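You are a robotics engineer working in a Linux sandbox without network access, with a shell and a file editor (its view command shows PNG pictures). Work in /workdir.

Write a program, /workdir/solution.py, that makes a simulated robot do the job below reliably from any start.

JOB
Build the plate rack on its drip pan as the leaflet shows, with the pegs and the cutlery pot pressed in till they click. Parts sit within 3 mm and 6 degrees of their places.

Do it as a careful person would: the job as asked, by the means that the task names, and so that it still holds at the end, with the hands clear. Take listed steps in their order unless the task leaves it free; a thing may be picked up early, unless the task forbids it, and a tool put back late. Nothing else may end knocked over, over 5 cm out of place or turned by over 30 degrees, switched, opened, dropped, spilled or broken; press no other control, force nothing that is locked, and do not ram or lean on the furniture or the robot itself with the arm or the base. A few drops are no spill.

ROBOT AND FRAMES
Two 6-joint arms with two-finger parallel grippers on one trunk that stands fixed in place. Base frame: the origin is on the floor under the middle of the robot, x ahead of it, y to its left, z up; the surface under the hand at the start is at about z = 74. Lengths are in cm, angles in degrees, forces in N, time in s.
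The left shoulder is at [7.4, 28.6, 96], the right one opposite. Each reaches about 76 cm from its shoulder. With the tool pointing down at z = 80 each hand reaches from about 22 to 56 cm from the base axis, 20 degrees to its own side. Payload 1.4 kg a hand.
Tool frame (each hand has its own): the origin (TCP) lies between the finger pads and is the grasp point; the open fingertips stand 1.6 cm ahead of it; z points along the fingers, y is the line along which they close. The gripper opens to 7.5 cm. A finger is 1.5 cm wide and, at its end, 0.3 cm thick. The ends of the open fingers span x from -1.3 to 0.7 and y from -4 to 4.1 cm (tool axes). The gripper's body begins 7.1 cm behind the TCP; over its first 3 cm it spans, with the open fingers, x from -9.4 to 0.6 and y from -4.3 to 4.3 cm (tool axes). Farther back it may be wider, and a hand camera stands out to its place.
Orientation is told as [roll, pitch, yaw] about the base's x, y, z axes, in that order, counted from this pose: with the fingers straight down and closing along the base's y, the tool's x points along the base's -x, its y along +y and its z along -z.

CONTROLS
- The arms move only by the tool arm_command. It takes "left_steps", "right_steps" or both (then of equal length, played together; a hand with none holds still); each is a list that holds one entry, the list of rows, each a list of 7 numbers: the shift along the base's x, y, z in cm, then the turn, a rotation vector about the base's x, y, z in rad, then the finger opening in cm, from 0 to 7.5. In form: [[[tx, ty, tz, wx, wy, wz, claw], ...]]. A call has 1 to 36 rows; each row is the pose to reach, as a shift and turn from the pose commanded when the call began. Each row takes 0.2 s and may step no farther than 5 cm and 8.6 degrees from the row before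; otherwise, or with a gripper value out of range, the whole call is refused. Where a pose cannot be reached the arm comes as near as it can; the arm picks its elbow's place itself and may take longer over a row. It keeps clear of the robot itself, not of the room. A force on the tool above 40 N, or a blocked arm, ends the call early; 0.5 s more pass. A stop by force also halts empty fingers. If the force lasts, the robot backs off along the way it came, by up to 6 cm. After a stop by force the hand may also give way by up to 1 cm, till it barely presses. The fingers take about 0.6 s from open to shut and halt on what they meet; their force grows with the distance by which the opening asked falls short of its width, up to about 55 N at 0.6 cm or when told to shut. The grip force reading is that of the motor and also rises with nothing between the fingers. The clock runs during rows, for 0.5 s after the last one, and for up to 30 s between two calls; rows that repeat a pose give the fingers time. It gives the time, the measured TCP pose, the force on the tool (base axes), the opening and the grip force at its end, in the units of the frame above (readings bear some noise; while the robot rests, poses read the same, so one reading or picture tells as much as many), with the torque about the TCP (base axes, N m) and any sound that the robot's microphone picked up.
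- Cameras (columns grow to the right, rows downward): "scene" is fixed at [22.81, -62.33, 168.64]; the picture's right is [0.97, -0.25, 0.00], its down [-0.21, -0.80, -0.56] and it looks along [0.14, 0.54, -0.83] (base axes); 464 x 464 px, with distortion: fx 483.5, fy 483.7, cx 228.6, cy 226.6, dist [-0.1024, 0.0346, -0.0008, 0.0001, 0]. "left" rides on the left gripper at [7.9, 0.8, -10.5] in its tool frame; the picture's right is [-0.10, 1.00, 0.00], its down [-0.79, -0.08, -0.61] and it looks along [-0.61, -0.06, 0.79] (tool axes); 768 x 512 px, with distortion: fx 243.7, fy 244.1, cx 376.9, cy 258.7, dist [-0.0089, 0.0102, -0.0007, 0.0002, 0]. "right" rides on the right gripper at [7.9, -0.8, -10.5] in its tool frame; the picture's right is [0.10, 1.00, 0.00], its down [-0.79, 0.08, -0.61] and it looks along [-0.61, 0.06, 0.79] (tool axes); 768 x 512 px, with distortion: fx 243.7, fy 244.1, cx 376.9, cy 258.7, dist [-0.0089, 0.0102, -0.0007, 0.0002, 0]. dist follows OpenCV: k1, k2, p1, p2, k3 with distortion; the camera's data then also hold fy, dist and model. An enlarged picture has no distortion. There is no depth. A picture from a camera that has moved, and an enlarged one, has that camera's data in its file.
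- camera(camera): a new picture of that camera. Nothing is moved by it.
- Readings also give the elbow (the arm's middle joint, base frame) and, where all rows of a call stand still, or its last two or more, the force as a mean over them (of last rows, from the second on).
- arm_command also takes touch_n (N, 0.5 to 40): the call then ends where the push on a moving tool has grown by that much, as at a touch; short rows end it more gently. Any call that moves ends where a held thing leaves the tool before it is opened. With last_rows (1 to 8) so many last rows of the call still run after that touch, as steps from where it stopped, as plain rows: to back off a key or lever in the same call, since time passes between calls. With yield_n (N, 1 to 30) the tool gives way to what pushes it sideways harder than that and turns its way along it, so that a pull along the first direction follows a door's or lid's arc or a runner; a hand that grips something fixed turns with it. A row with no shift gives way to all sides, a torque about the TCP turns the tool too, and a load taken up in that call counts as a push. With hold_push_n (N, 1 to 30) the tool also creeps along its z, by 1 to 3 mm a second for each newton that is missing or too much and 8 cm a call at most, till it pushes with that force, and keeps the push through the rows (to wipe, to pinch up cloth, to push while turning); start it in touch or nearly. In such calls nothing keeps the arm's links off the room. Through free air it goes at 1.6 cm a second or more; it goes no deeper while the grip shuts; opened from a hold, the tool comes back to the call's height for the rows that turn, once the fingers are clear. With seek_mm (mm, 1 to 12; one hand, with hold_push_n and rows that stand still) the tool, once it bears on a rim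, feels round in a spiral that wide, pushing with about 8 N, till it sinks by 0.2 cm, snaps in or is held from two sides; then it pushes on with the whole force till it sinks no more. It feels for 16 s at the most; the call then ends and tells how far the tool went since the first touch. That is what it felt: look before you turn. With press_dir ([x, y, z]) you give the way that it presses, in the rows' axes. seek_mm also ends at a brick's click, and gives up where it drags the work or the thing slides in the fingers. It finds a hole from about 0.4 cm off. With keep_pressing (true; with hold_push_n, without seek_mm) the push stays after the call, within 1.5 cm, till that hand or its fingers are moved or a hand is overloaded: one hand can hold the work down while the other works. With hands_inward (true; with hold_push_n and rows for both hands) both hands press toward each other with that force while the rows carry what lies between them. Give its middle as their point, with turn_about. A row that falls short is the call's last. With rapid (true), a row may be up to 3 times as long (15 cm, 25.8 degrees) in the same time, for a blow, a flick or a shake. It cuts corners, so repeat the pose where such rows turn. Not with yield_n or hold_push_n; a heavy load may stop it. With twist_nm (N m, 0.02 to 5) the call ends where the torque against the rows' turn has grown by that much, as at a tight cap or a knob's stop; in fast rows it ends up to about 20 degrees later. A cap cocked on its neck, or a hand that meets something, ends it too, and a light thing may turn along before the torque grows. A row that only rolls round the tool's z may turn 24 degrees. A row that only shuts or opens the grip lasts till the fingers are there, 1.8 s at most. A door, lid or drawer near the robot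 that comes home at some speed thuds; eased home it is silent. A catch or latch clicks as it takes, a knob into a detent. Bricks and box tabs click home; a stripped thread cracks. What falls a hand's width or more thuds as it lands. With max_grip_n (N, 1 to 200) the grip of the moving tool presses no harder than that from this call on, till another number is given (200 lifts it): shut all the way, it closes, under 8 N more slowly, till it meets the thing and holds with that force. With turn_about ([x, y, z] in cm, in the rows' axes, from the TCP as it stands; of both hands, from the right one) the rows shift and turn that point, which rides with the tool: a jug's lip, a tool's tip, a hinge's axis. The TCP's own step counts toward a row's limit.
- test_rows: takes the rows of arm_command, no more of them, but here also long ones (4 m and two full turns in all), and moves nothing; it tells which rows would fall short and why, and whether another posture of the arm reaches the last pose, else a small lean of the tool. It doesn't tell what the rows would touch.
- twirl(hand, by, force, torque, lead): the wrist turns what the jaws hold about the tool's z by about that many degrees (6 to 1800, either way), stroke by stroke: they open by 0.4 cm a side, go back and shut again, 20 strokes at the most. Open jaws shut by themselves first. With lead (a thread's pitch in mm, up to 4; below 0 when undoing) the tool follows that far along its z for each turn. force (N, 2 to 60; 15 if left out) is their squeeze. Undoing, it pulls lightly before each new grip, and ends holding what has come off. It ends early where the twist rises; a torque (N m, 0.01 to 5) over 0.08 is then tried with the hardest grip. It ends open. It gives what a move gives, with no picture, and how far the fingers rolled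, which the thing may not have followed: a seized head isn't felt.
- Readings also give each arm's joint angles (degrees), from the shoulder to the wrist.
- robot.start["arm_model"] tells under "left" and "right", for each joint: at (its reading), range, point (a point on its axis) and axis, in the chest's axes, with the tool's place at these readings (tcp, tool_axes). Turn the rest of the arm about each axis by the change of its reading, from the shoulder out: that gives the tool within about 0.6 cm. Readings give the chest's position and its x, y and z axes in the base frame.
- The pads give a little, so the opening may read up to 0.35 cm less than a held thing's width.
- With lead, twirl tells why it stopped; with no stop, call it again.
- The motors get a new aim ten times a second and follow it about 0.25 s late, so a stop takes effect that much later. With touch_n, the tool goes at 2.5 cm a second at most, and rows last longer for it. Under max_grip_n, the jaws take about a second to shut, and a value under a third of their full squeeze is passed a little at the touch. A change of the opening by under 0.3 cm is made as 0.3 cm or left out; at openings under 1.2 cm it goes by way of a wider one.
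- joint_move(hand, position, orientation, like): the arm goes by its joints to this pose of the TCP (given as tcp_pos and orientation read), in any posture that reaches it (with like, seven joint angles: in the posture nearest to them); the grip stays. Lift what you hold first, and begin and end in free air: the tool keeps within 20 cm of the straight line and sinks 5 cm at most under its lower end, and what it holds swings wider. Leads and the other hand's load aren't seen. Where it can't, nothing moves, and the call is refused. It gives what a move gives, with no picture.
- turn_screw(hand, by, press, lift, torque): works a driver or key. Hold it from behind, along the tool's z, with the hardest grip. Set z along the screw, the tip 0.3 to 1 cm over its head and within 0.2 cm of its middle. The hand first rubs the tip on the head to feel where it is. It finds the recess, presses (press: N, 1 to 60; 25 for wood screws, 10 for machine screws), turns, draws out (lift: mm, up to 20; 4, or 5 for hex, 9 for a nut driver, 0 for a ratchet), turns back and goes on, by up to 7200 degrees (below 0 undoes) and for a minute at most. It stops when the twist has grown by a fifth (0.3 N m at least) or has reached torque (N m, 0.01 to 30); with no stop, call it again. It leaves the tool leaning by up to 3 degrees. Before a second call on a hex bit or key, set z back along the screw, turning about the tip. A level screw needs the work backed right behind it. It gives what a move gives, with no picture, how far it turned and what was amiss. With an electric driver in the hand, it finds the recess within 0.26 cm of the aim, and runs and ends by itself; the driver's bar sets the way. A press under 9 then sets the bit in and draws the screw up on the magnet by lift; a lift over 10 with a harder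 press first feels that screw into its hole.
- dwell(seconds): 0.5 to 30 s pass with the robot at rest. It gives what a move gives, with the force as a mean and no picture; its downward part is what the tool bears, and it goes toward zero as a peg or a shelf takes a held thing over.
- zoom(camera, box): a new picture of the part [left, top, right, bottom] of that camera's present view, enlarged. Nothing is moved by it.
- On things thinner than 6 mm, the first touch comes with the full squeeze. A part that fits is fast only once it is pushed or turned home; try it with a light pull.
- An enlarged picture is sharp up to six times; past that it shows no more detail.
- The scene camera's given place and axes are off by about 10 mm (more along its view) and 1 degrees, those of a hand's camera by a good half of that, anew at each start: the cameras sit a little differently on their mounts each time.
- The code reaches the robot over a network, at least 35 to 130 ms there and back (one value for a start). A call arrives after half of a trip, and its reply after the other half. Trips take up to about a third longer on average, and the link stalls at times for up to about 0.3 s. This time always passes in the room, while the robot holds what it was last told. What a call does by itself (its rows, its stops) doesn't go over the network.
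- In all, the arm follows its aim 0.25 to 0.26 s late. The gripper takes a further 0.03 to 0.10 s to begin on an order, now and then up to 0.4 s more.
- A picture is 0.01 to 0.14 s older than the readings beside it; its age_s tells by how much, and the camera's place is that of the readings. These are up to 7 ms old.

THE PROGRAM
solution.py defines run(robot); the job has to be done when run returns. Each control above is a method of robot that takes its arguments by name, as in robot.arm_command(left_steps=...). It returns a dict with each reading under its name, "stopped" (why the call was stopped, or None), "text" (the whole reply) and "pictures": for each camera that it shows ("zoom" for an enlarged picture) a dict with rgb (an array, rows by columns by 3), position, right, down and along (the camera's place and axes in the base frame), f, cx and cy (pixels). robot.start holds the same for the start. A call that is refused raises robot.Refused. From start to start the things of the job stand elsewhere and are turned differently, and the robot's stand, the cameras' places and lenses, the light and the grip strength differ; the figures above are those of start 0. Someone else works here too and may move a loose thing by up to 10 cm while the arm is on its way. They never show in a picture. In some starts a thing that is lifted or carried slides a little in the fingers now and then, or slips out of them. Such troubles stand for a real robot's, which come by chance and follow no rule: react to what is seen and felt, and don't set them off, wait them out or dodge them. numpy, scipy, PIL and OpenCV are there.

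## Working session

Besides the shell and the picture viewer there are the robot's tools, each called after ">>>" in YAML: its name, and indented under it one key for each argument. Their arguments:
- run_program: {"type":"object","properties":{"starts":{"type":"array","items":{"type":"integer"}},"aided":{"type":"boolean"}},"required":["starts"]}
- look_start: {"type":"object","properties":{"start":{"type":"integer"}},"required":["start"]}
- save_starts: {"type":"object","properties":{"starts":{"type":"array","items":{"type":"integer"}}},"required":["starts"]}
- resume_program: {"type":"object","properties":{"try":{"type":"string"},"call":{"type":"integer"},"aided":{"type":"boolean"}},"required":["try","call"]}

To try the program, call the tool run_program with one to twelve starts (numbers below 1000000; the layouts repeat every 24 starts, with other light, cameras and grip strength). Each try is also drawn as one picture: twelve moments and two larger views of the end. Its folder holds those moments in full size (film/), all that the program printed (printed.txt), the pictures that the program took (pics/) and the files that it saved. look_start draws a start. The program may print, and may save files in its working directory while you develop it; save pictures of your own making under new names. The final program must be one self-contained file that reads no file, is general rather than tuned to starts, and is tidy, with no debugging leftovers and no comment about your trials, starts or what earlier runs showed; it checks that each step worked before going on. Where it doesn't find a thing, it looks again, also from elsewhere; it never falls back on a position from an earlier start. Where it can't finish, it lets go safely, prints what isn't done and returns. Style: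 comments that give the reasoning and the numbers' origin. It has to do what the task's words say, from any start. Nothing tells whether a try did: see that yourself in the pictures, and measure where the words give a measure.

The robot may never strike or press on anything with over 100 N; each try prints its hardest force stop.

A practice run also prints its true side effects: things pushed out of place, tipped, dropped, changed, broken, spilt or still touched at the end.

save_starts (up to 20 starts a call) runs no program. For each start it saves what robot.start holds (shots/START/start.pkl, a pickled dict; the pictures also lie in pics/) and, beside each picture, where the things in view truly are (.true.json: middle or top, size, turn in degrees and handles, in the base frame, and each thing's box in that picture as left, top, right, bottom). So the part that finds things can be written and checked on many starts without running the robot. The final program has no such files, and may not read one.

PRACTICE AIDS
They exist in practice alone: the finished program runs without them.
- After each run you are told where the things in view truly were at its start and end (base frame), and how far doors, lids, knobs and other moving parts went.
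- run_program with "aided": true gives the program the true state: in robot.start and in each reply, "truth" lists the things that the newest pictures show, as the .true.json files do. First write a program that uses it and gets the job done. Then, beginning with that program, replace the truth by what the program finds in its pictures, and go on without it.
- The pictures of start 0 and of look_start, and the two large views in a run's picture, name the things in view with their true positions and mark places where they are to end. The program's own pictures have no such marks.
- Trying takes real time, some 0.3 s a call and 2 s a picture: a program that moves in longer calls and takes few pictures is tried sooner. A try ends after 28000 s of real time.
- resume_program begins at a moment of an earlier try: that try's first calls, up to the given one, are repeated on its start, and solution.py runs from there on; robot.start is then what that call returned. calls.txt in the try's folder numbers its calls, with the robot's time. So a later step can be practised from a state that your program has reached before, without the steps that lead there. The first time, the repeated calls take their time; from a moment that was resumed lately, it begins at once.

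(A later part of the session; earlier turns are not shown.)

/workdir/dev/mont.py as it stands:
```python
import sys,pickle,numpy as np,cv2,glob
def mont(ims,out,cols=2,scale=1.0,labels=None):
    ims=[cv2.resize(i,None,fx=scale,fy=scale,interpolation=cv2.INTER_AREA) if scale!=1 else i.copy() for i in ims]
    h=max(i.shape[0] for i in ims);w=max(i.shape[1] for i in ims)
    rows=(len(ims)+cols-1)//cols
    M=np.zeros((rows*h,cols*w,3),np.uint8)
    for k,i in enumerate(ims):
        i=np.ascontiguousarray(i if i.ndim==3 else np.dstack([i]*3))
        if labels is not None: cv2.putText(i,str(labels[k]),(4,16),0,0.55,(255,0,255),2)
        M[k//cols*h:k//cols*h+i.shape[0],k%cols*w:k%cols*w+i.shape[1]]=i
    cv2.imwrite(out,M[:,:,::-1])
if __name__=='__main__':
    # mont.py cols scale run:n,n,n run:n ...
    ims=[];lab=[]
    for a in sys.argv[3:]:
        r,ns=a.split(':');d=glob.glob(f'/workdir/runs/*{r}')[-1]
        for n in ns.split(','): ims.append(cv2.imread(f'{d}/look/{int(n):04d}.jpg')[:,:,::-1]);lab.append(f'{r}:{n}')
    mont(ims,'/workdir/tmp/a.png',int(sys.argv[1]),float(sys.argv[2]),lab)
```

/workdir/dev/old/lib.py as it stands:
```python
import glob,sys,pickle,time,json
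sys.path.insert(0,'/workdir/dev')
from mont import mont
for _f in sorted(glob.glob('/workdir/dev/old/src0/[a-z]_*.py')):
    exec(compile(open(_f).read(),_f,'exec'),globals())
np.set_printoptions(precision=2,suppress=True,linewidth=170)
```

```bash
cd /workdir; cat src/f_arm.py src/g_plan.py src/h_grasp.py
```

```text
# ---------------------------------------------------------------------------------------------
# One arm: its errors, its moves and its camera
# ---------------------------------------------------------------------------------------------

# The true pose differs from the read one by: joint offsets; a wobble of the joints that changes
# as they move; sag under weight; a step of the arm's base; and a step of the camera's mount.
# The priors are the task's figures, shared out as fits to pictures of the kit share them out.
OFFSETS, WOBBLE, SAG, BASE, MOUNT = slice(0, 6), slice(6, 12), slice(12, 19), slice(19, 25), slice(25, 31)
WOBBLE_SPREAD = np.radians([0.12, 0.1, 0.1, 0.15, 0.15, 0.15])
PLAY = math.radians(0.14)  # the first joint's wobble is its backlash, this much to either side
ARM_PRIOR = block_diag(np.diag(np.radians([0.8, 0.8, 0.8, 1.8, 2.2, 2.8]) ** 2), np.diag(WOBBLE_SPREAD ** 2),
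                       np.diag(np.radians([0.1, 0.15, 0.4, 0.8, 0.2, 0.2, 0.2]) ** 2),
                       spread(0.5, (0.8, 1.0, 0)), spread(0.6, 0.6))
FULL_OPEN = 7.5
# The joints are springs: N m per rad that they trail their aim, from the readings under a push.
STIFFNESS = np.degrees([2.0, 6.2, 7.0, 0.23, 0.18, 0.1])
# Parts of the camera's picture to enlarge: all that the gripper leaves free, and the work at the fingertips.
WIDE, CLOSE = [84, 0, 684, 400], [168, 0, 600, 288]
AFAR, AFAR_RAY = [276, 132, 492, 276], (0, -0.22, 1)  # the other hand's work, and that part's middle in the camera's axes


class Failed(Exception):
    """A step did not work out; the job looks again and tries anew."""


class Unreachable(Failed):
    """A move was not made, or not all of it, but nothing was touched."""


class Missing(Failed):
    def __init__(self, things):
        super().__init__("the " + " and the ".join(thing.kind for thing in things) + " did not show where expected")
        self.things = things


class Arm:
    def __init__(self, robot, side, world):
        self.robot, self.side, self.world = robot, side, world
        self.linkage = Linkage(robot.start["arm_model"][side], np.array(robot.start["chest position"]))
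        self.errors, self.slot, self.q = np.zeros(len(ARM_PRIOR)), None, np.zeros(6)
        self.load = np.zeros(6)  # N m on the joints from what the hand pushes on
        world.enter(self, ARM_PRIOR)
        self.take(robot.start)
        self.given_mount = inv(self.read) @ camera_pose(robot.start["pictures"][side])
        self.aim = self.read     # what the present command would read in free air, on average
        self.opening, self.clicks = FULL_OPEN, 0
        self.tried = []          # tool poses that were tried for the part in hand and have not served

    # -- From readings to true poses and back

    def sag_slopes(self, q):
        """Joint turns per sag number: four joints flex with their load, three lie on one side of their play."""
        torque = (self.linkage.weight_torques(q) + self.load)[..., None] * np.eye(6)
        return np.concatenate([torque[..., 1:5], np.tanh(torque[..., 3:] / 0.1)], -1)

    def joint_errors(self, q):
        return self.errors[OFFSETS] + self.errors[WOBBLE] + self.sag_slopes(q) @ self.errors[SAG]

    def amend(self, step):
        self.errors = self.errors + step
        self.stance = nudged(pose(self.linkage.base), self.errors[BASE]) @ pose(-self.linkage.base)
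        self.true_q = self.q + self.joint_errors(self.q)
        self.tool = self.stance @ self.linkage.chain(self.true_q)[0]

    @property
    def mount(self):
        return nudged(self.given_mount, self.errors[MOUNT])

    @property
    def eye(self):
        return self.tool @ self.mount

    @property
    def pose(self):
        return self.tool

    @property
    def shape(self):
        return Balls(hand_balls(self.width))

    def tool_slopes(self):
        jacobian, out = self.linkage.jacobian(self.true_q), np.zeros((6, len(self.errors)))
        out[:, OFFSETS] = out[:, WOBBLE] = jacobian
        out[:, SAG], out[:, BASE] = jacobian @ self.sag_slopes(self.q), carried(self.tool[:3, 3] - self.linkage.base)
        return out

    def mount_slopes(self):
        out = np.zeros((6, len(self.errors)))
        out[:, MOUNT] = in_axes(self.tool)
        return out

    def joints_for(self, tools):
        """The joint readings at which the tool truly has these poses."""
        q = self.linkage.joints(inv(self.stance) @ tools)
        return q - self.joint_errors(q - self.errors[OFFSETS])

    def tools_at(self, q):
        return self.stance @ self.linkage.chain(q + self.joint_errors(q))[0]

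    def rewobble(self, keep, fresh, mean):
        slot, step = self.slot[WOBBLE], np.zeros(len(self.errors))
        self.world.remap(slot, self.world.wide(slot, keep * np.eye(6)), np.diag(fresh ** 2))
        step[WOBBLE] = mean - self.errors[WOBBLE]
        self.amend(step)

    def unsettle(self, keep, size=1.0):
        """Part of the wobble is drawn anew, `size` times as wide as in free air."""
        self.rewobble(keep, math.sqrt(1 - keep ** 2) * size * WOBBLE_SPREAD, keep * self.errors[WOBBLE])

    def take(self, reply):
        orientation = Rotation.from_euler("xyz", reply[self.side + "_orientation"], degrees=True).as_matrix()
        self.read = pose(reply[self.side + "_tcp_pos"], orientation @ FINGERS_DOWN)
        self.width = reply[self.side + "_grip_width"]
        self.force = np.array(reply.get(self.side + "_mean force") or reply[self.side + "_ft_force"], float)
        turned, self.q = self.linkage.joints(self.read) - self.q, self.linkage.joints(self.read)
        # The wobble is mostly new after the joints have turned by 20 degrees.
        keep = np.full(6, 0.93 * math.exp(-norm(turned) / 0.35))
        fresh, mean = np.sqrt(1 - keep ** 2) * WOBBLE_SPREAD, keep * self.errors[WOBBLE]
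        # No weight loads the first joint, so in a slow turn its link stays put till the motor has crossed the play.
        left = self.errors[WOBBLE][0] - turned[0]
        keep[0], fresh[0], mean[0] = (0, WOBBLE_SPREAD[0], 0) if abs(turned[0]) > 12 * PLAY else (
            0.95 if abs(left) < PLAY else 0.3, 0.3 * PLAY, np.clip(left, -PLAY, PLAY))
        self.rewobble(keep, fresh, mean)

    # -- Moves

    def send(self, steps, opening=None, free=True):
        """Play steps from the commanded pose. Each move lands about 0.6 mm off by chance and keeps about
        half of the last one's miss, so a reading in free air counts for 0.6 in what the aim is taken to be."""
        self.opening = float(np.clip(self.opening if opening is None else opening, 0, FULL_OPEN))
        rows = [[*map(float, step), self.opening] for step in steps]
        reply = self.robot.arm_command(**{self.side + "_steps": [rows]})
        self.take(reply)
        miss, balked = gap(self.read, nudged(self.aim, steps[-1])), "out of reach" in reply["text"]
        self.aim = nudged(nudged(self.aim, steps[-1]), miss * (1 if reply["stopped"] or balked else 0.6 * free))
        self.clicks += any("heard" in line and ("snap" in line or "click" in line) for line in reply["text"].splitlines())
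        if reply["stopped"]:
            self.load = np.zeros(6)  # the robot has backed off
            raise Failed(f"the {self.side} arm stopped: {reply['stopped']}")
        if balked and norm(miss[:3]) > 0.5:
            raise Unreachable(f"the {self.side} arm fell short")

    def follow(self, legs, pace=3.5):
        """Go along legs of joint readings at up to `pace` cm a row. The arm lags a quarter of a
        second and would cut corners, so each leg starts and ends slowly."""
        poses = []
        for leg in [np.r_[[self.linkage.joints(self.aim)], legs[0][1:]], *legs[1:]]:
            tools = self.linkage.chain(leg)[0]
            steps = np.array([gap(b, a) for a, b in zip(tools, tools[1:])])
            run = np.r_[0, np.cumsum(np.maximum(norm(steps[:, :3]) / pace, norm(steps[:, 3:]) / 0.125))]
            speeds = np.minimum(1, np.arange(1, math.ceil(run[-1]) + 3) * 0.4)
            at = np.cumsum(np.minimum(speeds, speeds[::-1]))
            poses.extend(self.linkage.chain(np.array([np.interp(at * run[-1] / at[-1], run, q) for q in leg.T]).T)[0])
        start = self.aim
        for first in range(0, len(poses), 36):
            self.send([gap(tool, start) for tool in poses[first:first + 36]], free=first + 36 >= len(poses))
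            start = poses[first:first + 36][-1]

    def line(self, tool, pace=2.0):
        """Move the tool straight toward a true pose, as far as the joints allow. Tells whether they allow all of it."""
        step = gap(tool, self.tool)
        leg = self.joints_for(np.array([nudged(self.tool, step * part) for part in np.linspace(0, 1, 12)]))
        slack = self.linkage.slack(leg)
        count = np.cumprod(slack >= min(0.5, slack[0])).sum()
        if count > 1:
            self.follow([leg[:count]], pace)
        return count == len(leg)

    def steer(self, tool, free=True):
        """A short, slow step to a true pose, and a rest. The first joint's motor takes up its play where the
        link has to turn, and else waits in the middle of it. The aim allows for the springs' giving way to the load."""
        q = self.joints_for(tool)
        q[0] += self.errors[WOBBLE][0] + np.clip(3 * (q[0] - self.q[0]), -PLAY, PLAY)
        step = gap(self.linkage.chain(q - self.load / STIFFNESS)[0], self.aim)
        count = min(35, 2 + int(max(norm(step[:3]) / 0.5, norm(step[3:]) / 0.05)))
        self.send([step * part for part in [*np.linspace(0, 1, count + 1)[1:], 1]], free=free)

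    def settle(self, tool, within):
        """Bring the tool's point to within so many cm of its place, or as near as two steps get."""
        for _ in range(2):
            if norm(gap(tool, self.tool)[:3]) > within:
                self.steer(tool)

    def push(self, tool, force, through):
        """Hold the tool at its true pose against an upward force on the line through a point."""
        before, self.load = self.load, self.linkage.push_torques(self.q, force, through)
        try:
            self.steer(tool, free=False)
        except Unreachable:  # the aim did not get there, so the springs are at least as taut as before
            self.load, self.aim = before, self.linkage.chain(self.q - before / STIFFNESS)[0]
            raise

    def grip(self, opening):
        self.send([np.zeros(6)], opening, free=False)

    # -- The camera

    def picture(self, box):
        view = View(next(iter(self.robot.zoom(camera=self.side, box=box)["pictures"].values())), self.eye)
        view.arm, view.q = self, self.q
        return view


# ---------------------------------------------------------------------------------------------
# Keeping clear
# ---------------------------------------------------------------------------------------------

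FAR = 4.0         # cm of clearance beyond which more makes no difference
LINK = 4.0        # radius of the wrist's motors and the forearm
CRUISE = 8.0      # cm over the table: above anything that may lie there unnoticed


def link_points(linkage, tools):
    """For each tool pose, points in the wrist's motors and the forearm."""
    _, joint, axis = linkage.chain(linkage.joints(tools))
    return np.stack([joint[:, 4] + 7 * axis[:, 4], joint[:, 3], 0.8 * joint[:, 3] + 0.2 * joint[:, 2]], 1)


def arm_solid(arm, tool, opening):
    """An arm as something for the other one to keep clear of, with the pose of that solid."""
    links = apply(inv(tool), link_points(arm.linkage, tool[None])[0])
    return Balls(np.r_[hand_balls(opening), np.c_[links, [LINK] * len(links)]]), tool


def riding(tools, balls):
    """The middles of balls that ride with the tool, for each tool pose."""
    return balls[:, :3] @ np.swapaxes(tools[..., :3, :3], -1, -2) + tools[..., None, :3, 3]


class Room:
    """A snapshot of what there is to run into: the table, and solids with their poses."""

    def __init__(self, solids):
        self.solids = [(solid, inv(frame)) for solid, frame in solids]

    def distance(self, points):
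        flat = points.reshape(-1, 3)
        out = flat[:, 2] - TABLE_Z
        for solid, back in self.solids:
            local = apply(back, flat)
            near = np.flatnonzero(((local > solid.low - FAR - LINK) & (local < solid.high + FAR + LINK)).all(1))
            out[near] = np.minimum(out[near], solid.distance(local[near]))
        return out.reshape(points.shape[:-1])

    def clearance(self, arm, tools, balls):
        """For each tool pose: how near the balls or the arm's links come to anything."""
        links = self.distance(link_points(arm.linkage, tools)).min(1) - LINK
        return np.minimum(np.minimum(FAR, links), (self.distance(riding(tools, balls)) - balls[:, 3]).min(1))

    def route(self, arm, goal, balls):
        """Legs of joint readings from where the arm is to the goal: the shortest way, over a few
        poses above and inward of both ends, that gains clearance and height as it leaves the ends."""
        def heights(tools):
            return (riding(tools, balls)[..., 2] - balls[:, 3]).min(1) - TABLE_Z

        ends = np.array([arm.tool, goal])
        vias = [ends]
        for end in [*ends, nudged(arm.tool, gap(goal, arm.tool) / 2)]:
            inward = unit((arm.linkage.base - end[:3, 3]) * [1, 1, 0])
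            vias.append([pose(up * UP + back * inward) @ end for up in (2, 4, 8, 13, 19) for back in (0, 3, 7, 14)])
        vias.append([tool_pose(arm.linkage.base + yawed(way) @ [32, 0, 6], way, 25) for way in (-50, -25, 0, 25, 50)])
        tools = np.concatenate(vias)
        q, free = arm.joints_for(tools), self.clearance(arm, tools, balls)
        usable = (arm.linkage.slack(q) > 2) & (free > min(2.0, free[:2].min()) - 0.15)
        usable[:2] = True
        q, tools = q[usable], tools[usable]
        cost = cdist(tools[:, :3, 3], tools[:, :3, 3]) + 12 * cdist(q, q) + 6
        checked = {}
        while True:
            lengths, before = dijkstra(cost, indices=0, return_predecessors=True)
            hops, node = [], 1
            while node:
                hops, node = [(before[node], node)] + hops, before[node]
            for a, b in hops:
                if (a, b) not in checked:
                    leg = np.linspace(q[a], q[b], int(cost[a, b] / 1.5))
                    along = arm.tools_at(leg)
                    away, clear = cdist(along[:, :3, 3], ends[:, :3, 3]), self.clearance(arm, along, balls)
                    lack = max((np.minimum(2.0, (free[:2] + 0.25 * away).min(1)) - clear).max(),
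                               0.2 * (np.minimum(CRUISE, (heights(ends) + 0.5 * away).min(1)) - heights(along)).max())
                    checked[a, b] = leg, clear.min() > min(0.5, free[:2].min() - 0.3)
                    # A way that lacks some of the margin is a last resort, and one that touches is none.
                    if lack > 0.15 or not checked[a, b][1]:
                        cost[a, b] += 300 * lack + (0 if checked[a, b][1] else 1e5)
                        break
            else:
                if not all(checked[hop][1] for hop in hops):
                    raise Unreachable(f"the {arm.side} arm finds no free way")
                return [checked[hop][0] for hop in hops]


# ---------------------------------------------------------------------------------------------
# Ways to hold the parts, and to pass them from hand to hand
# ---------------------------------------------------------------------------------------------

LIFT, BACK = 3.0, 7.0  # cm that a part rises to come free, and that the empty hand comes from along its fingers
HAND_OVER = 3.0        # what passing a part costs, in the units of the other costs
FORCES = (7, 13, 18, 22, 26, 30, 34)  # N to press with, one after the other; the task gives 6 to 30 for a push fit


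class Handling:
    """How a kind of part is held: the least and the most that the fingers span on it, how much
    wider they open, the turns about its z that leave it looking the same, and the grasps. Each
    grasp is the tool's pose in the part's frame, with a cost for carrying and one for fitting."""

    def __init__(self, widths, spare, spins, grasps):
        self.widths, self.opening = widths, min(FULL_OPEN, max(widths) + spare)
        self.spins = np.array([pose(rotation=yawed(spin)) for spin in spins])
        self.grasps, self.carrying, self.fitting = (np.array(column) for column in zip(*grasps))

    def fills(self, width):
        """Whether the fingers may be holding such a part; the pads give by up to 0.35 cm."""
        return min(self.widths) - 0.5 < width < max(self.widths) + 0.3

    def fits(self, grasp):
        """Whether the fingers come from far enough above the part to fit it."""
        return grasp[2, 2] < -0.3


def bar_grasps(reach):
    """Across the bar, with the fingertips' lowest corner 5 mm above its underside."""
    return [(tool_pose([x, 0, 0.5 + 1.6 * math.cos(tilt) + 0.6 * abs(math.sin(tilt))], heading, lean),
             0.02 * abs(lean - 10) + 0.012 * x * x, 0.01 * abs(lean - 10) + 0.05 * abs(x))
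            for heading in (0, 180) for x in np.linspace(-reach, reach, 9) for lean in (-25, -12, 0, 10, 20, 30, 40, 48)
            for tilt in [math.radians(lean)]]


def pin_grasps():
    """A foot that lies across the way of the arm, too far off for a steep hand or too near the chest, by a pin."""
    return [(tool_pose([x, 0, FOOT[2] + 0.7], heading, lean) @ pose((-0.3, 0, -1.2)),
             2.0 + 0.02 * abs(lean) + 0.2 * abs(x), 1.0 + 0.1 * abs(x))
            for x in PIN_X for heading in (60, 90, 120) for lean in (-35, -22, -10, 5, 25, 35, 45)]


def upright_grasps(heights, leans):
    """From above. At a lean of 11 degrees the softest joint, the wrist's pitch, stands right over the push."""
    return [(tool_pose([0, 0, z], 0, lean), 0.15 * k, 0.02 * abs(lean - 15) + 0.0006 * (lean - 15) ** 2)
            for k, z in enumerate(heights) for lean in leans]


def side_grasps(heights, radius):
    """For a part that lies, with the fingertips 2.5 mm above what it lies on or higher. They don't
    serve to press it home, so the other hand has to take it over."""
    return [(pose([0, 0, z], turn([0, side * math.pi / 2, 0]))
             @ tool_pose([0, 0, max(0, 0.25 - radius + 1.6 * math.cos(tilt) + 0.6 * abs(math.sin(tilt)))], 0, lean),
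             0.3 + 0.02 * abs(lean - 10), np.inf)
            for z in heights for side in (-1, 1) for lean in (-15, 0, 15, 30, 42) for tilt in [math.radians(lean)]]


ROUND = range(0, 360, 10)
LEANS = (-12, 0, 15, 25, 33, 40, 46, 52, 57, 62)
HANDLING = {
    "foot": Handling([2 * PIN_RADIUS, FOOT[1]], 1.8, (0, 180), bar_grasps(8) + pin_grasps()),
    "plain rail": Handling([RAIL[1]], 1.8, (0, 180), bar_grasps(12)),
    "green rail": Handling([RAIL[1]], 1.8, (0,), bar_grasps(12)),
    "long peg": Handling([2 * PEG_RADIUS], 1.9, ROUND, upright_grasps((7.5, 9.2), LEANS) + side_grasps((2, 5, 9), PEG_RADIUS)),
    "short peg": Handling([2 * PEG_RADIUS, 2 * CAP_RADIUS], 1.7, ROUND,
                          upright_grasps([PEG_HEIGHT["short peg"] - CAP_HEIGHT / 2], LEANS) + side_grasps((1.2, 5.8), PEG_RADIUS)),
    "pot": Handling([2 * POT_RADIUS], 1.7, ROUND, upright_grasps((6.6, 7.6), LEANS[:7]) + side_grasps((2.2, 4, 6.5), POT_RADIUS)),
}


def backed(tools, distance):
    return tools @ pose(-distance * UP)


def strain(arm, tools, margin=1.0):
    """A cost for nearness to the joints' limits and for a bent wrist; inf where out of reach."""
    q = arm.joints_for(tools)
    slack = arm.linkage.slack(q)
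    return np.where(slack > 4 * margin, 6 / np.maximum(slack, 3) + 0.3 * norm(q[..., 4:]), np.inf)


def tightness(clearance):
    return np.where(clearance > 0.2, 0.3 / np.maximum(clearance, 0.2), np.inf)


def blindness(arm, tools, points):
    """A cost for the share of a part's points that the chest hides from the hand's camera; inf
    if it hides the table at the fingertips as they come in or when they are there."""
    eyes = (np.array([tools, backed(tools, BACK)]) @ arm.mount)[..., :3, 3]
    hidden = np.mean([CHEST.hides(np.tile(point - [1, 0, 1], (len(tools), 1)), eyes[0]) for point in points], 0)
    return np.where(np.any([CHEST.hides(tools[:, :3, 3] - [1.5, 0, 2.5], eye) for eye in eyes], 0), np.inf, 6 * hidden)


def pushing_aims(arm, tools, force, through):
    """The joint readings to command for a push. With a leaning hand they aim several cm beyond its pose."""
    q = arm.joints_for(tools)
    return q - arm.linkage.push_torques(q, force, through) / STIFFNESS


def feebleness(arm, tools, through):
    """A cost for each of the hardest pushes that the robot would decline, its aim being in the chest or out of range."""
    aims, hand = np.array([pushing_aims(arm, tools, force, through) for force in FORCES[-3:]]), hand_balls(FULL_OPEN)[-8:]
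    points = riding(arm.linkage.chain(aims)[0], hand)
    free = (CHEST.distance(points.reshape(-1, 3)).reshape(points.shape[:-1]) - hand[:, 3]).min(-1)
    return [8, 2, 0.5] @ ((free < 0.5) | (arm.linkage.slack(aims) < 0))


def stances(arm, room, kind, frame, grasps, margin=1.0, pressed=False):
    """For each grasp of a part that rests at this pose: the cost of its best spin, and that spin.
    Plans keep the full margins, so that a grasp that turns out a little off still serves."""
    how = HANDLING[kind]
    tools, hand = frame @ how.spins @ grasps[:, None], hand_balls(how.opening)
    passed = np.array([tools, raised(tools, LIFT / 2), raised(tools, LIFT), backed(tools, BACK / 2), backed(tools, BACK)])
    # The fingers must point down and close about level.
    cost, within = np.full(tools.shape[:2], np.inf), (tools[..., 2, 2] < -0.3) & (abs(tools[..., 2, 1]) < 0.5)
    cost[within] = strain(arm, passed[:, within], margin).max(0) + 3 * abs(tools[within][:, 2, 1])
    within = np.isfinite(cost)
    if within.any():
        free = room.clearance(arm, passed[:, within].reshape(-1, 4, 4), hand).reshape(len(passed), -1).min(0)
        cost[within] += tightness(free + 0.6 * (1 - margin)) + blindness(arm, tools[within], apply(frame, SHAPES[kind].balls()[::3, :3]))
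        if pressed:
            cost[within] += feebleness(arm, tools[within], frame[:3, 3])
        for tried in arm.tried:  # what failed once is shunned, within about 2 cm and 12 degrees
            off = (tools[within] - tried)[:, :3] / [0.3, 0.3, 0.3, 2]
            cost[within] += 1.5 * np.exp(-(off ** 2).sum((1, 2)))
    return cost.min(1), how.spins[cost.argmin(1)]


def meeting_poses(arm):
    """Tool poses high over the middle of the table, in which an arm can offer a part."""
    side = math.copysign(1, arm.linkage.base[1])
    tools = np.array([tool_pose([x, 4 * side, z], -side * heading, lean) @ pose(rotation=yawed(roll))
                      for x, z in ((31, 100), (38, 102)) for heading in (20, 55, 90) for lean in (15, 40, 65, 90)
                      for roll in (-90, -45, 0, 45, 90)])
    cost = np.maximum(strain(arm, tools), strain(arm, backed(tools, BACK)))
    return tools[cost < 1.2], cost[cost < 1.2]


def takeovers(giver, taker, kind, grasp):
    """The giver holds a part by this grasp. For each meeting pose, and each grasp and spin of the
    taker: the cost of taking it over there. Also returns the meeting poses."""
    how = HANDLING[kind]
    theirs, (meetings, cost) = how.spins @ how.grasps[:, None], meeting_poses(giver)
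    hand, free = hand_balls(how.opening), np.full(theirs.shape[:2], FAR)
    hand = np.r_[hand, hand_balls(min(how.widths))[hand[:, 2] > -4]]
    for mine, other in ((0, 0), (0, 2), (2, 0), (0, BACK), (BACK, 0)):
        points = riding(inv(backed(grasp, mine)) @ backed(theirs[free > 0.5], other), hand)
        free[free > 0.5] = np.minimum(free[free > 0.5], (Balls(hand).distance(points.reshape(-1, 3)).reshape(-1, len(hand)) - hand[:, 3]).min(1))
    tools = (meetings @ inv(grasp))[:, None] @ theirs[free > 0.5]
    out = np.full((len(meetings), *free.shape), np.inf)
    out[:, free > 0.5] = (np.maximum(strain(taker, tools), strain(taker, backed(tools, BACK))) + cost[:, None]
                          + 2 * tightness(free[free > 0.5] - 0.29) + HAND_OVER)
    return out + how.carrying[:, None], meetings
```

```bash
cd /workdir; cat dev/hooks.py dev/build.py dev/resurvey.py dev/lib.py; cat dev/lg; ls dev tmp | head -100
```

```text
# ======================================================================= development hooks
import os, re, copy, traceback, pickle, time, io
np.set_printoptions(precision=2, suppress=True, linewidth=170)
LOG = open('log.txt', 'w'); CALLS = []
def say(*a): print(*a, file=LOG, flush=True)
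def deg(s): return s * [1, 1, 1, 57.3, 57.3, 57.3]
class Tap:
    def __init__(s, r, n=0): s.r = r; s.start = r.start; s.Refused = r.Refused; s.n = n; s.truth = r.start.get('truth'); s.t = 0
    def __getattr__(s, name):
        def call(**k):
            out = getattr(s.r, name)(**k); s.n += 1; s.truth = out.get('truth') or s.truth; s.t = out.get('t', s.t)
            CALLS.append((name, k, {a: b for a, b in out.items() if a != 'pictures'}))
            for p in (out.get('pictures') or {}).values(): s.pic = p
            snd = [l for l in out['text'].split('\n') if re.search('sound|heard|click|thud|short|slid|slip|reach', l)]
            if out.get('stopped') or snd: say(f'  [{s.n}] STOP/SOUND', out.get('stopped'), snd)
            return out
        return call
class Pk(pickle.Pickler):
    def persistent_id(s, o):
        if isinstance(o, Tap): return ('tap',)
        if isinstance(o, View): return ('view',)
        if isinstance(o, type) and globals().get(o.__name__) is o and o.__module__ == Thing.__module__: return ('class', o.__name__)
        if isinstance(o, Shape):
            for k, v in SHAPES.items():
                if v is o: return ('shape', k)
def dumps(o):
    f = io.BytesIO(); Pk(f, 2).dump(o); return f.getvalue()
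def loads(b, robot=None):
    class U(pickle.Unpickler):
        def persistent_load(s, p): return {'tap': lambda: robot, 'view': lambda: None, 'class': lambda: globals()[p[1]], 'shape': lambda: SHAPES[p[1]]}[p[0]]()
    return U(io.BytesIO(b)).load()
def draw(world, view, things=None):
    im = view.rgb.copy()
    for t in things or world.things:
        rows = world.outline(view, t)(t.pose)
        for p in view.project(apply(t.pose, rows[:, :3])): cv2.circle(im, tuple(int(x) for x in np.round(p * 4)), 3, (255, 0, 0) if t.holder else (0, 0, 255), -1, cv2.LINE_AA, 2)
    return im
def brief(x):
    if isinstance(x, Arm): return x.side
    if isinstance(x, Thing): return x.kind
    if isinstance(x, Place): return x.name
    if isinstance(x, np.ndarray) and x.shape == (4, 4): return f'{x[:3, 3].round(1)}z{x[:3, 2].round(2)}'
    if isinstance(x, tuple): return '(' + ' '.join(map(brief, x)) + ')'
    if isinstance(x, (dict, list)): return '..'
    return str(x)
def install(tap):
    os.makedirs('look', exist_ok=True); os.makedirs('snap', exist_ok=True); look = Bench.look; see = World.see; line = []
    def see2(self, thing, view, astray=None, riders=(), firm=False):
        ok = see(self, thing, view, astray, riders, firm); f = thing.last_fit
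        if f: line.append(f'{"RK" if riders else thing.kind[:2]}{"*" if thing.holder else ""}{"+" if ok else "-"}{f.support*100:.0f}/{f.marks*100:.0f}:{norm(f.step[:3]):.2f}{"!" if f.surprise > GATE else ""}')
        return ok
    def look2(self, arm, *a, **k):
        del line[:]; pre = dumps(self); out = look(self, arm, *a, **k); n = tap.n
        say(f'  [{n}] look {arm.side[0]}', ' '.join(line))
        cv2.imwrite(f'look/{n:04d}.jpg', draw(self.world, self.view)[:, :, ::-1], [1, 88])
        pic = dict(tap.pic); pic['rgb'] = cv2.imencode('.jpg', pic['rgb'], [1, 96])[1]
        pickle.dump(dict(pre=pre, post=dumps(self), pic=pic, side=arm.side, truth=tap.truth, args=dumps((a, k))), open(f'look/{n:04d}.pkl', 'wb'))
        return out
    Bench.look = look2; World.see = see2
    def trace(cls, name, snap=False, after=None):
        old = getattr(cls, name)
        def new(self, *a, **k):
            name in ('line_up', 'lower', 'press', 'back_off', 'accept') or say(f'[{tap.n}] t{tap.t:.0f} {name}', *map(brief, a)); t0 = time.process_time()
            if snap:
                open(f'snap/{tap.n:04d}_{name}.pkl', 'wb').write(dumps(self)); pickle.dump(CALLS, open('calls.pkl', 'wb'))
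            out = old(self, *a, **k); dt = time.process_time() - t0
            if out is not None or after: say(f'   {name} ->', brief(out), after(self, *a) if after else '', f'cpu {dt:.0f}' if dt > 5 else '')
            return out
        setattr(cls, name, new)
    off = lambda self, place, thing, *a: str(self.offsets(place, thing).round(2).tolist()) + f' tilt {angle_between(thing.pose[:3, 2], UP):.1f} F {thing.holder.force if thing.holder else ""}'
    trace(Job, 'fetch', True); trace(Job, 'fit', True, off); trace(Job, 'choose'); trace(Job, 'secure_pot', True); trace(Job, 'overlook'); trace(Job, 'post_witness', False, lambda self, place, thing: brief(self.other(thing.holder).tool)); trace(Job, 'recover', True); trace(Job, 'inspect', True); trace(Bench, 'set_down', True); trace(Bench, 'lose'); trace(Bench, 'survey', True)
    trace(Bench, 'pick', False, lambda self, arm, thing, grasp: f'inhand {deg(gap(inv(thing.frame), grasp))} w {arm.width}')
    trace(Bench, 'pass_over', True, lambda self, thing, m, grasp: f'inhand {deg(gap(inv(thing.frame), grasp))} w {thing.holder.width}')
    for name in 'line_up', 'lower', 'press', 'back_off', 'accept': trace(Job, name, False, off)
    push = Arm.push
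    def push2(self, tool, force, through):
        push(self, tool, force, through); say(f'  [{tap.n}] push {force} miss {deg(gap(self.tool, tool))} F {self.force}')
    Arm.push = push2
    steer = Arm.steer
    def steer2(self, tool, free=True):
        m0 = gap(self.tool, tool)[:3]; steer(self, tool, free)
        if not self.load.any(): say(f'  [{tap.n}] steer{"" if free else "*"} {m0} -> {gap(self.tool, tool)[:3]} F {self.force} play {np.degrees(self.errors[6]):.2f}')
    Arm.steer = steer2
    swap = World.swap_if_better
    def swap2(self, thing, view, l):
        out = swap(self, thing, view, l)
        if out: say('  SWAPPED', thing.kind, brief(thing.frame))
        return out
    World.swap_if_better = swap2
    recover = Job.recover; tap.troubles = 0
    def recover2(self, *a, **k):
        tap.troubles += 1
        if tap.troubles > OPT.get('troubles', 99) or time.time() > T0 + 60 * OPT.get('minutes', 999): raise KeyboardInterrupt
        return recover(self, *a, **k)
    Job.recover = recover2
    fetch = Job.fetch
    def fetch2(self, place):
        if time.time() > T0 + 60 * OPT.get('minutes', 999): raise KeyboardInterrupt
        return fetch(self, place)
    Job.fetch = fetch2
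    places = leaflet_places
    globals()['leaflet_places'] = lambda *a: [p for p in places(*a) if not p.pressed or re.search(OPT.get('only', ''), p.name)]
    old_find = find
    def find2(world, thing, views):
        t0 = time.process_time(); ok = old_find(world, thing, views); say('  find', thing.kind, ok, brief(thing.frame), f'yaw {yaw_of(thing.frame[:, 0]):.0f}' if ok else '', f'cpu {time.process_time() - t0:.0f}'); return ok
    globals()['find'] = find2
real_run = run; T0 = time.time()
def run(robot):
    RESUME = OPT.get('resume'); tap = Tap(robot, int(os.path.basename(RESUME)[:4]) if RESUME else 0); install(tap)
    try:
        if RESUME:
            job = loads(open(RESUME, 'rb').read(), tap); Job.__new__ = lambda cls, *a: job if a else object.__new__(cls); Job.__init__ = lambda *a: None
            if job.places: Job.plan = lambda self: None
        real_run(tap)
    except BaseException:
        say(traceback.format_exc()); print(traceback.format_exc()[-500:])
    pickle.dump(CALLS, open('calls.pkl', 'wb')); print('end', tap.n, 'calls', round(tap.t), 's', round((time.time() - T0) / 60), 'min')
import sys,glob
src=''.join(open(f).read() for f in sorted(glob.glob('/workdir/src/[a-z]_*.py')))
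mode=sys.argv[1];opt=dict(a.split('=',1) for a in sys.argv[2:]);opt={k:int(v) if v.isdigit() else v for k,v in opt.items()}
if 'resume' in opt: opt['resume']=glob.glob('/workdir/'+opt['resume'])[0]
if mode!='final':
    src+=open('/workdir/dev/hooks.py').read()+f'OPT={opt!r}\n'
open('/workdir/solution.py','w').write(src);compile(src,'s','exec');print(mode,len(src.splitlines()),'lines',opt)
from dbg import *
def survey_of(run,first=0):
    """job after the survey that starts at call `first`, with its views"""
    ns=[int(f[-8:-4]) for f in sorted(glob.glob(rundir(run)+'/look/*.pkl'))];ns=[n for n in ns if n>first]
    later=[int(os.path.basename(f)[:4]) for f in sorted(glob.glob(rundir(run)+'/snap/*.pkl'))];end=min([n for n in later if n>first]+[9999])
    Ds=[shot(run,n) for n in ns if n<=end];job=loads(Ds[-1]['post']);views=[]
    for n,D in zip(ns,Ds):
        a=[a for a in loads(D['post']).arms if a.side==D['side']][0];arm=[x for x in job.arms if x.side==D['side']][0]
        v=View(D['pic'],a.eye);v.arm,v.q,v.n=arm,a.q,n;v.cover_gripper(a.mount,a.width,.2);views.append(v)
    return job,views,Ds[-1]['truth']
def trace():
    see=World.see;line=[]
    def see2(self,thing,view,astray=None,riders=(),firm=False):
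        ok=see(self,thing,view,astray,riders,firm);f=thing.last_fit
        if f: line.append(f'{getattr(view,"n","")}{view.arm.side[0]}{"+" if ok else "-"}{f.support*100:.0f}/{f.marks*100:.0f}:{norm(f.step[:3]):.2f}')
        return ok
    World.see=see2;return line
if __name__=='__main__':
    job,views,truth=survey_of(sys.argv[1],int(sys.argv[2]) if len(sys.argv)>2 else 0);line=trace();old=rating
    def rating(world,thing,vs):
        del line[:];r=old(world,thing,vs)
        if r>.25: print('    cand %.2f'%r,thing.frame[:3,3],'%.0f'%yaw_of(thing.frame[:,0]),' '.join(line))
        del line[:];return r
    import lib;lib.rating=rating
    for t in job.lost():
        ok=find(job.world,t,views);print(t.kind,ok,t.frame[:3,3],' '.join(line));del line[:]
    for k,T,_ in truth_things(truth): print('truth',k,T[:3,3],round(yaw_of(T[:,0])))
    for a in job.arms: print(a.side,'off',np.degrees(a.errors[OFFSETS]),'sag',np.degrees(a.errors[SAG]),'base',deg(a.errors[BASE]),'mount',deg(a.errors[MOUNT]))
    ims=[draw(job.world,v) for v in replay(views)];mont(ims[:int(os.environ.get('N',20))],'/workdir/tmp/a.png',4,.5,[v.n for v in views])
import glob,sys,pickle,time,json,io,os
sys.path.insert(0,'/workdir/dev')
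from mont import mont
for _f in sorted(glob.glob('/workdir/src/[a-z]_*.py')):
    exec(compile(open(_f).read(),_f,'exec'),globals())
np.set_printoptions(precision=2,suppress=True,linewidth=190)
def loads(b, robot=None):
    class U(pickle.Unpickler):
        def persistent_load(s, p): return {'tap': lambda: robot, 'view': lambda: None, 'class': lambda: globals()[p[1]], 'shape': lambda: SHAPES[p[1]]}[p[0]]()
    return U(io.BytesIO(b)).load()
def rundir(r): return sorted(glob.glob(f'/workdir/runs/*{r}'))[-1]
def shot(r,n):
    D=pickle.load(open(f'{rundir(r)}/look/{n:04d}.pkl','rb'));D['pic']['rgb']=cv2.imdecode(D['pic']['rgb'],1);return D
Shape.ceiling=np.inf;Arm.tried=();Thing.collar=None
#!/bin/bash
# lg run [from [to]] : compact log
awk -v a=${2:-0} -v b=${3:-99999} '{ if (match($0,/\[[0-9]+\]/)) n=substr($0,RSTART+1,RLENGTH-2)+0; if (n>=a && n<=b) print }' /workdir/runs/*$1/log.txt | cut -c1-190
dev:
__pycache__
barerr.py
build.py
calls.py
crop.py
dbg.py
exp_build1.py
exp_press1.py
exp_step.py
exp_survey.py
harness.py
hooks.py
layouts.py
lg
lib.py
mont.py
old
passes.py
pegerr.py
relook.py
resurvey.py
scan.py
surv.py
t_find.py

tmp:
R.pkl
a.png
b4.txt
big.py
brink.py
c.py
crop.py
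e.py
e1.py
e2.py
e3.py
e30.py
e31.py
e32.py
e4.py
ed.py
f0.png
f1.png
f10.png
f11.png
f2.png
f3.png
f4.png
f5.png
f6.png
f7.png
f8.png
f9.png
feeb.py
fing.pkl
footz.py
j
lag.pkl
lagfit.py
lay.py
lug.py
m30.py
mem.log
o1
o1.txt
o2
o2.txt
p1.png
p2.png
pin.py
pot0.pkl
pot1.pkl
pot10.pkl
pot11.pkl
pot2.pkl
pot3.pkl
pot30.py
pot4.pkl
pot5.pkl
pot6.pkl
pot7.pkl
pot8.pkl
pot9.pkl
s1.py
s10.py
s11.py
s12.py
s2.py
s3.py
s4.py
s5.py
s6.py
s7.py
s8.py
s9.py
scenes.png
src_016
src_021
```

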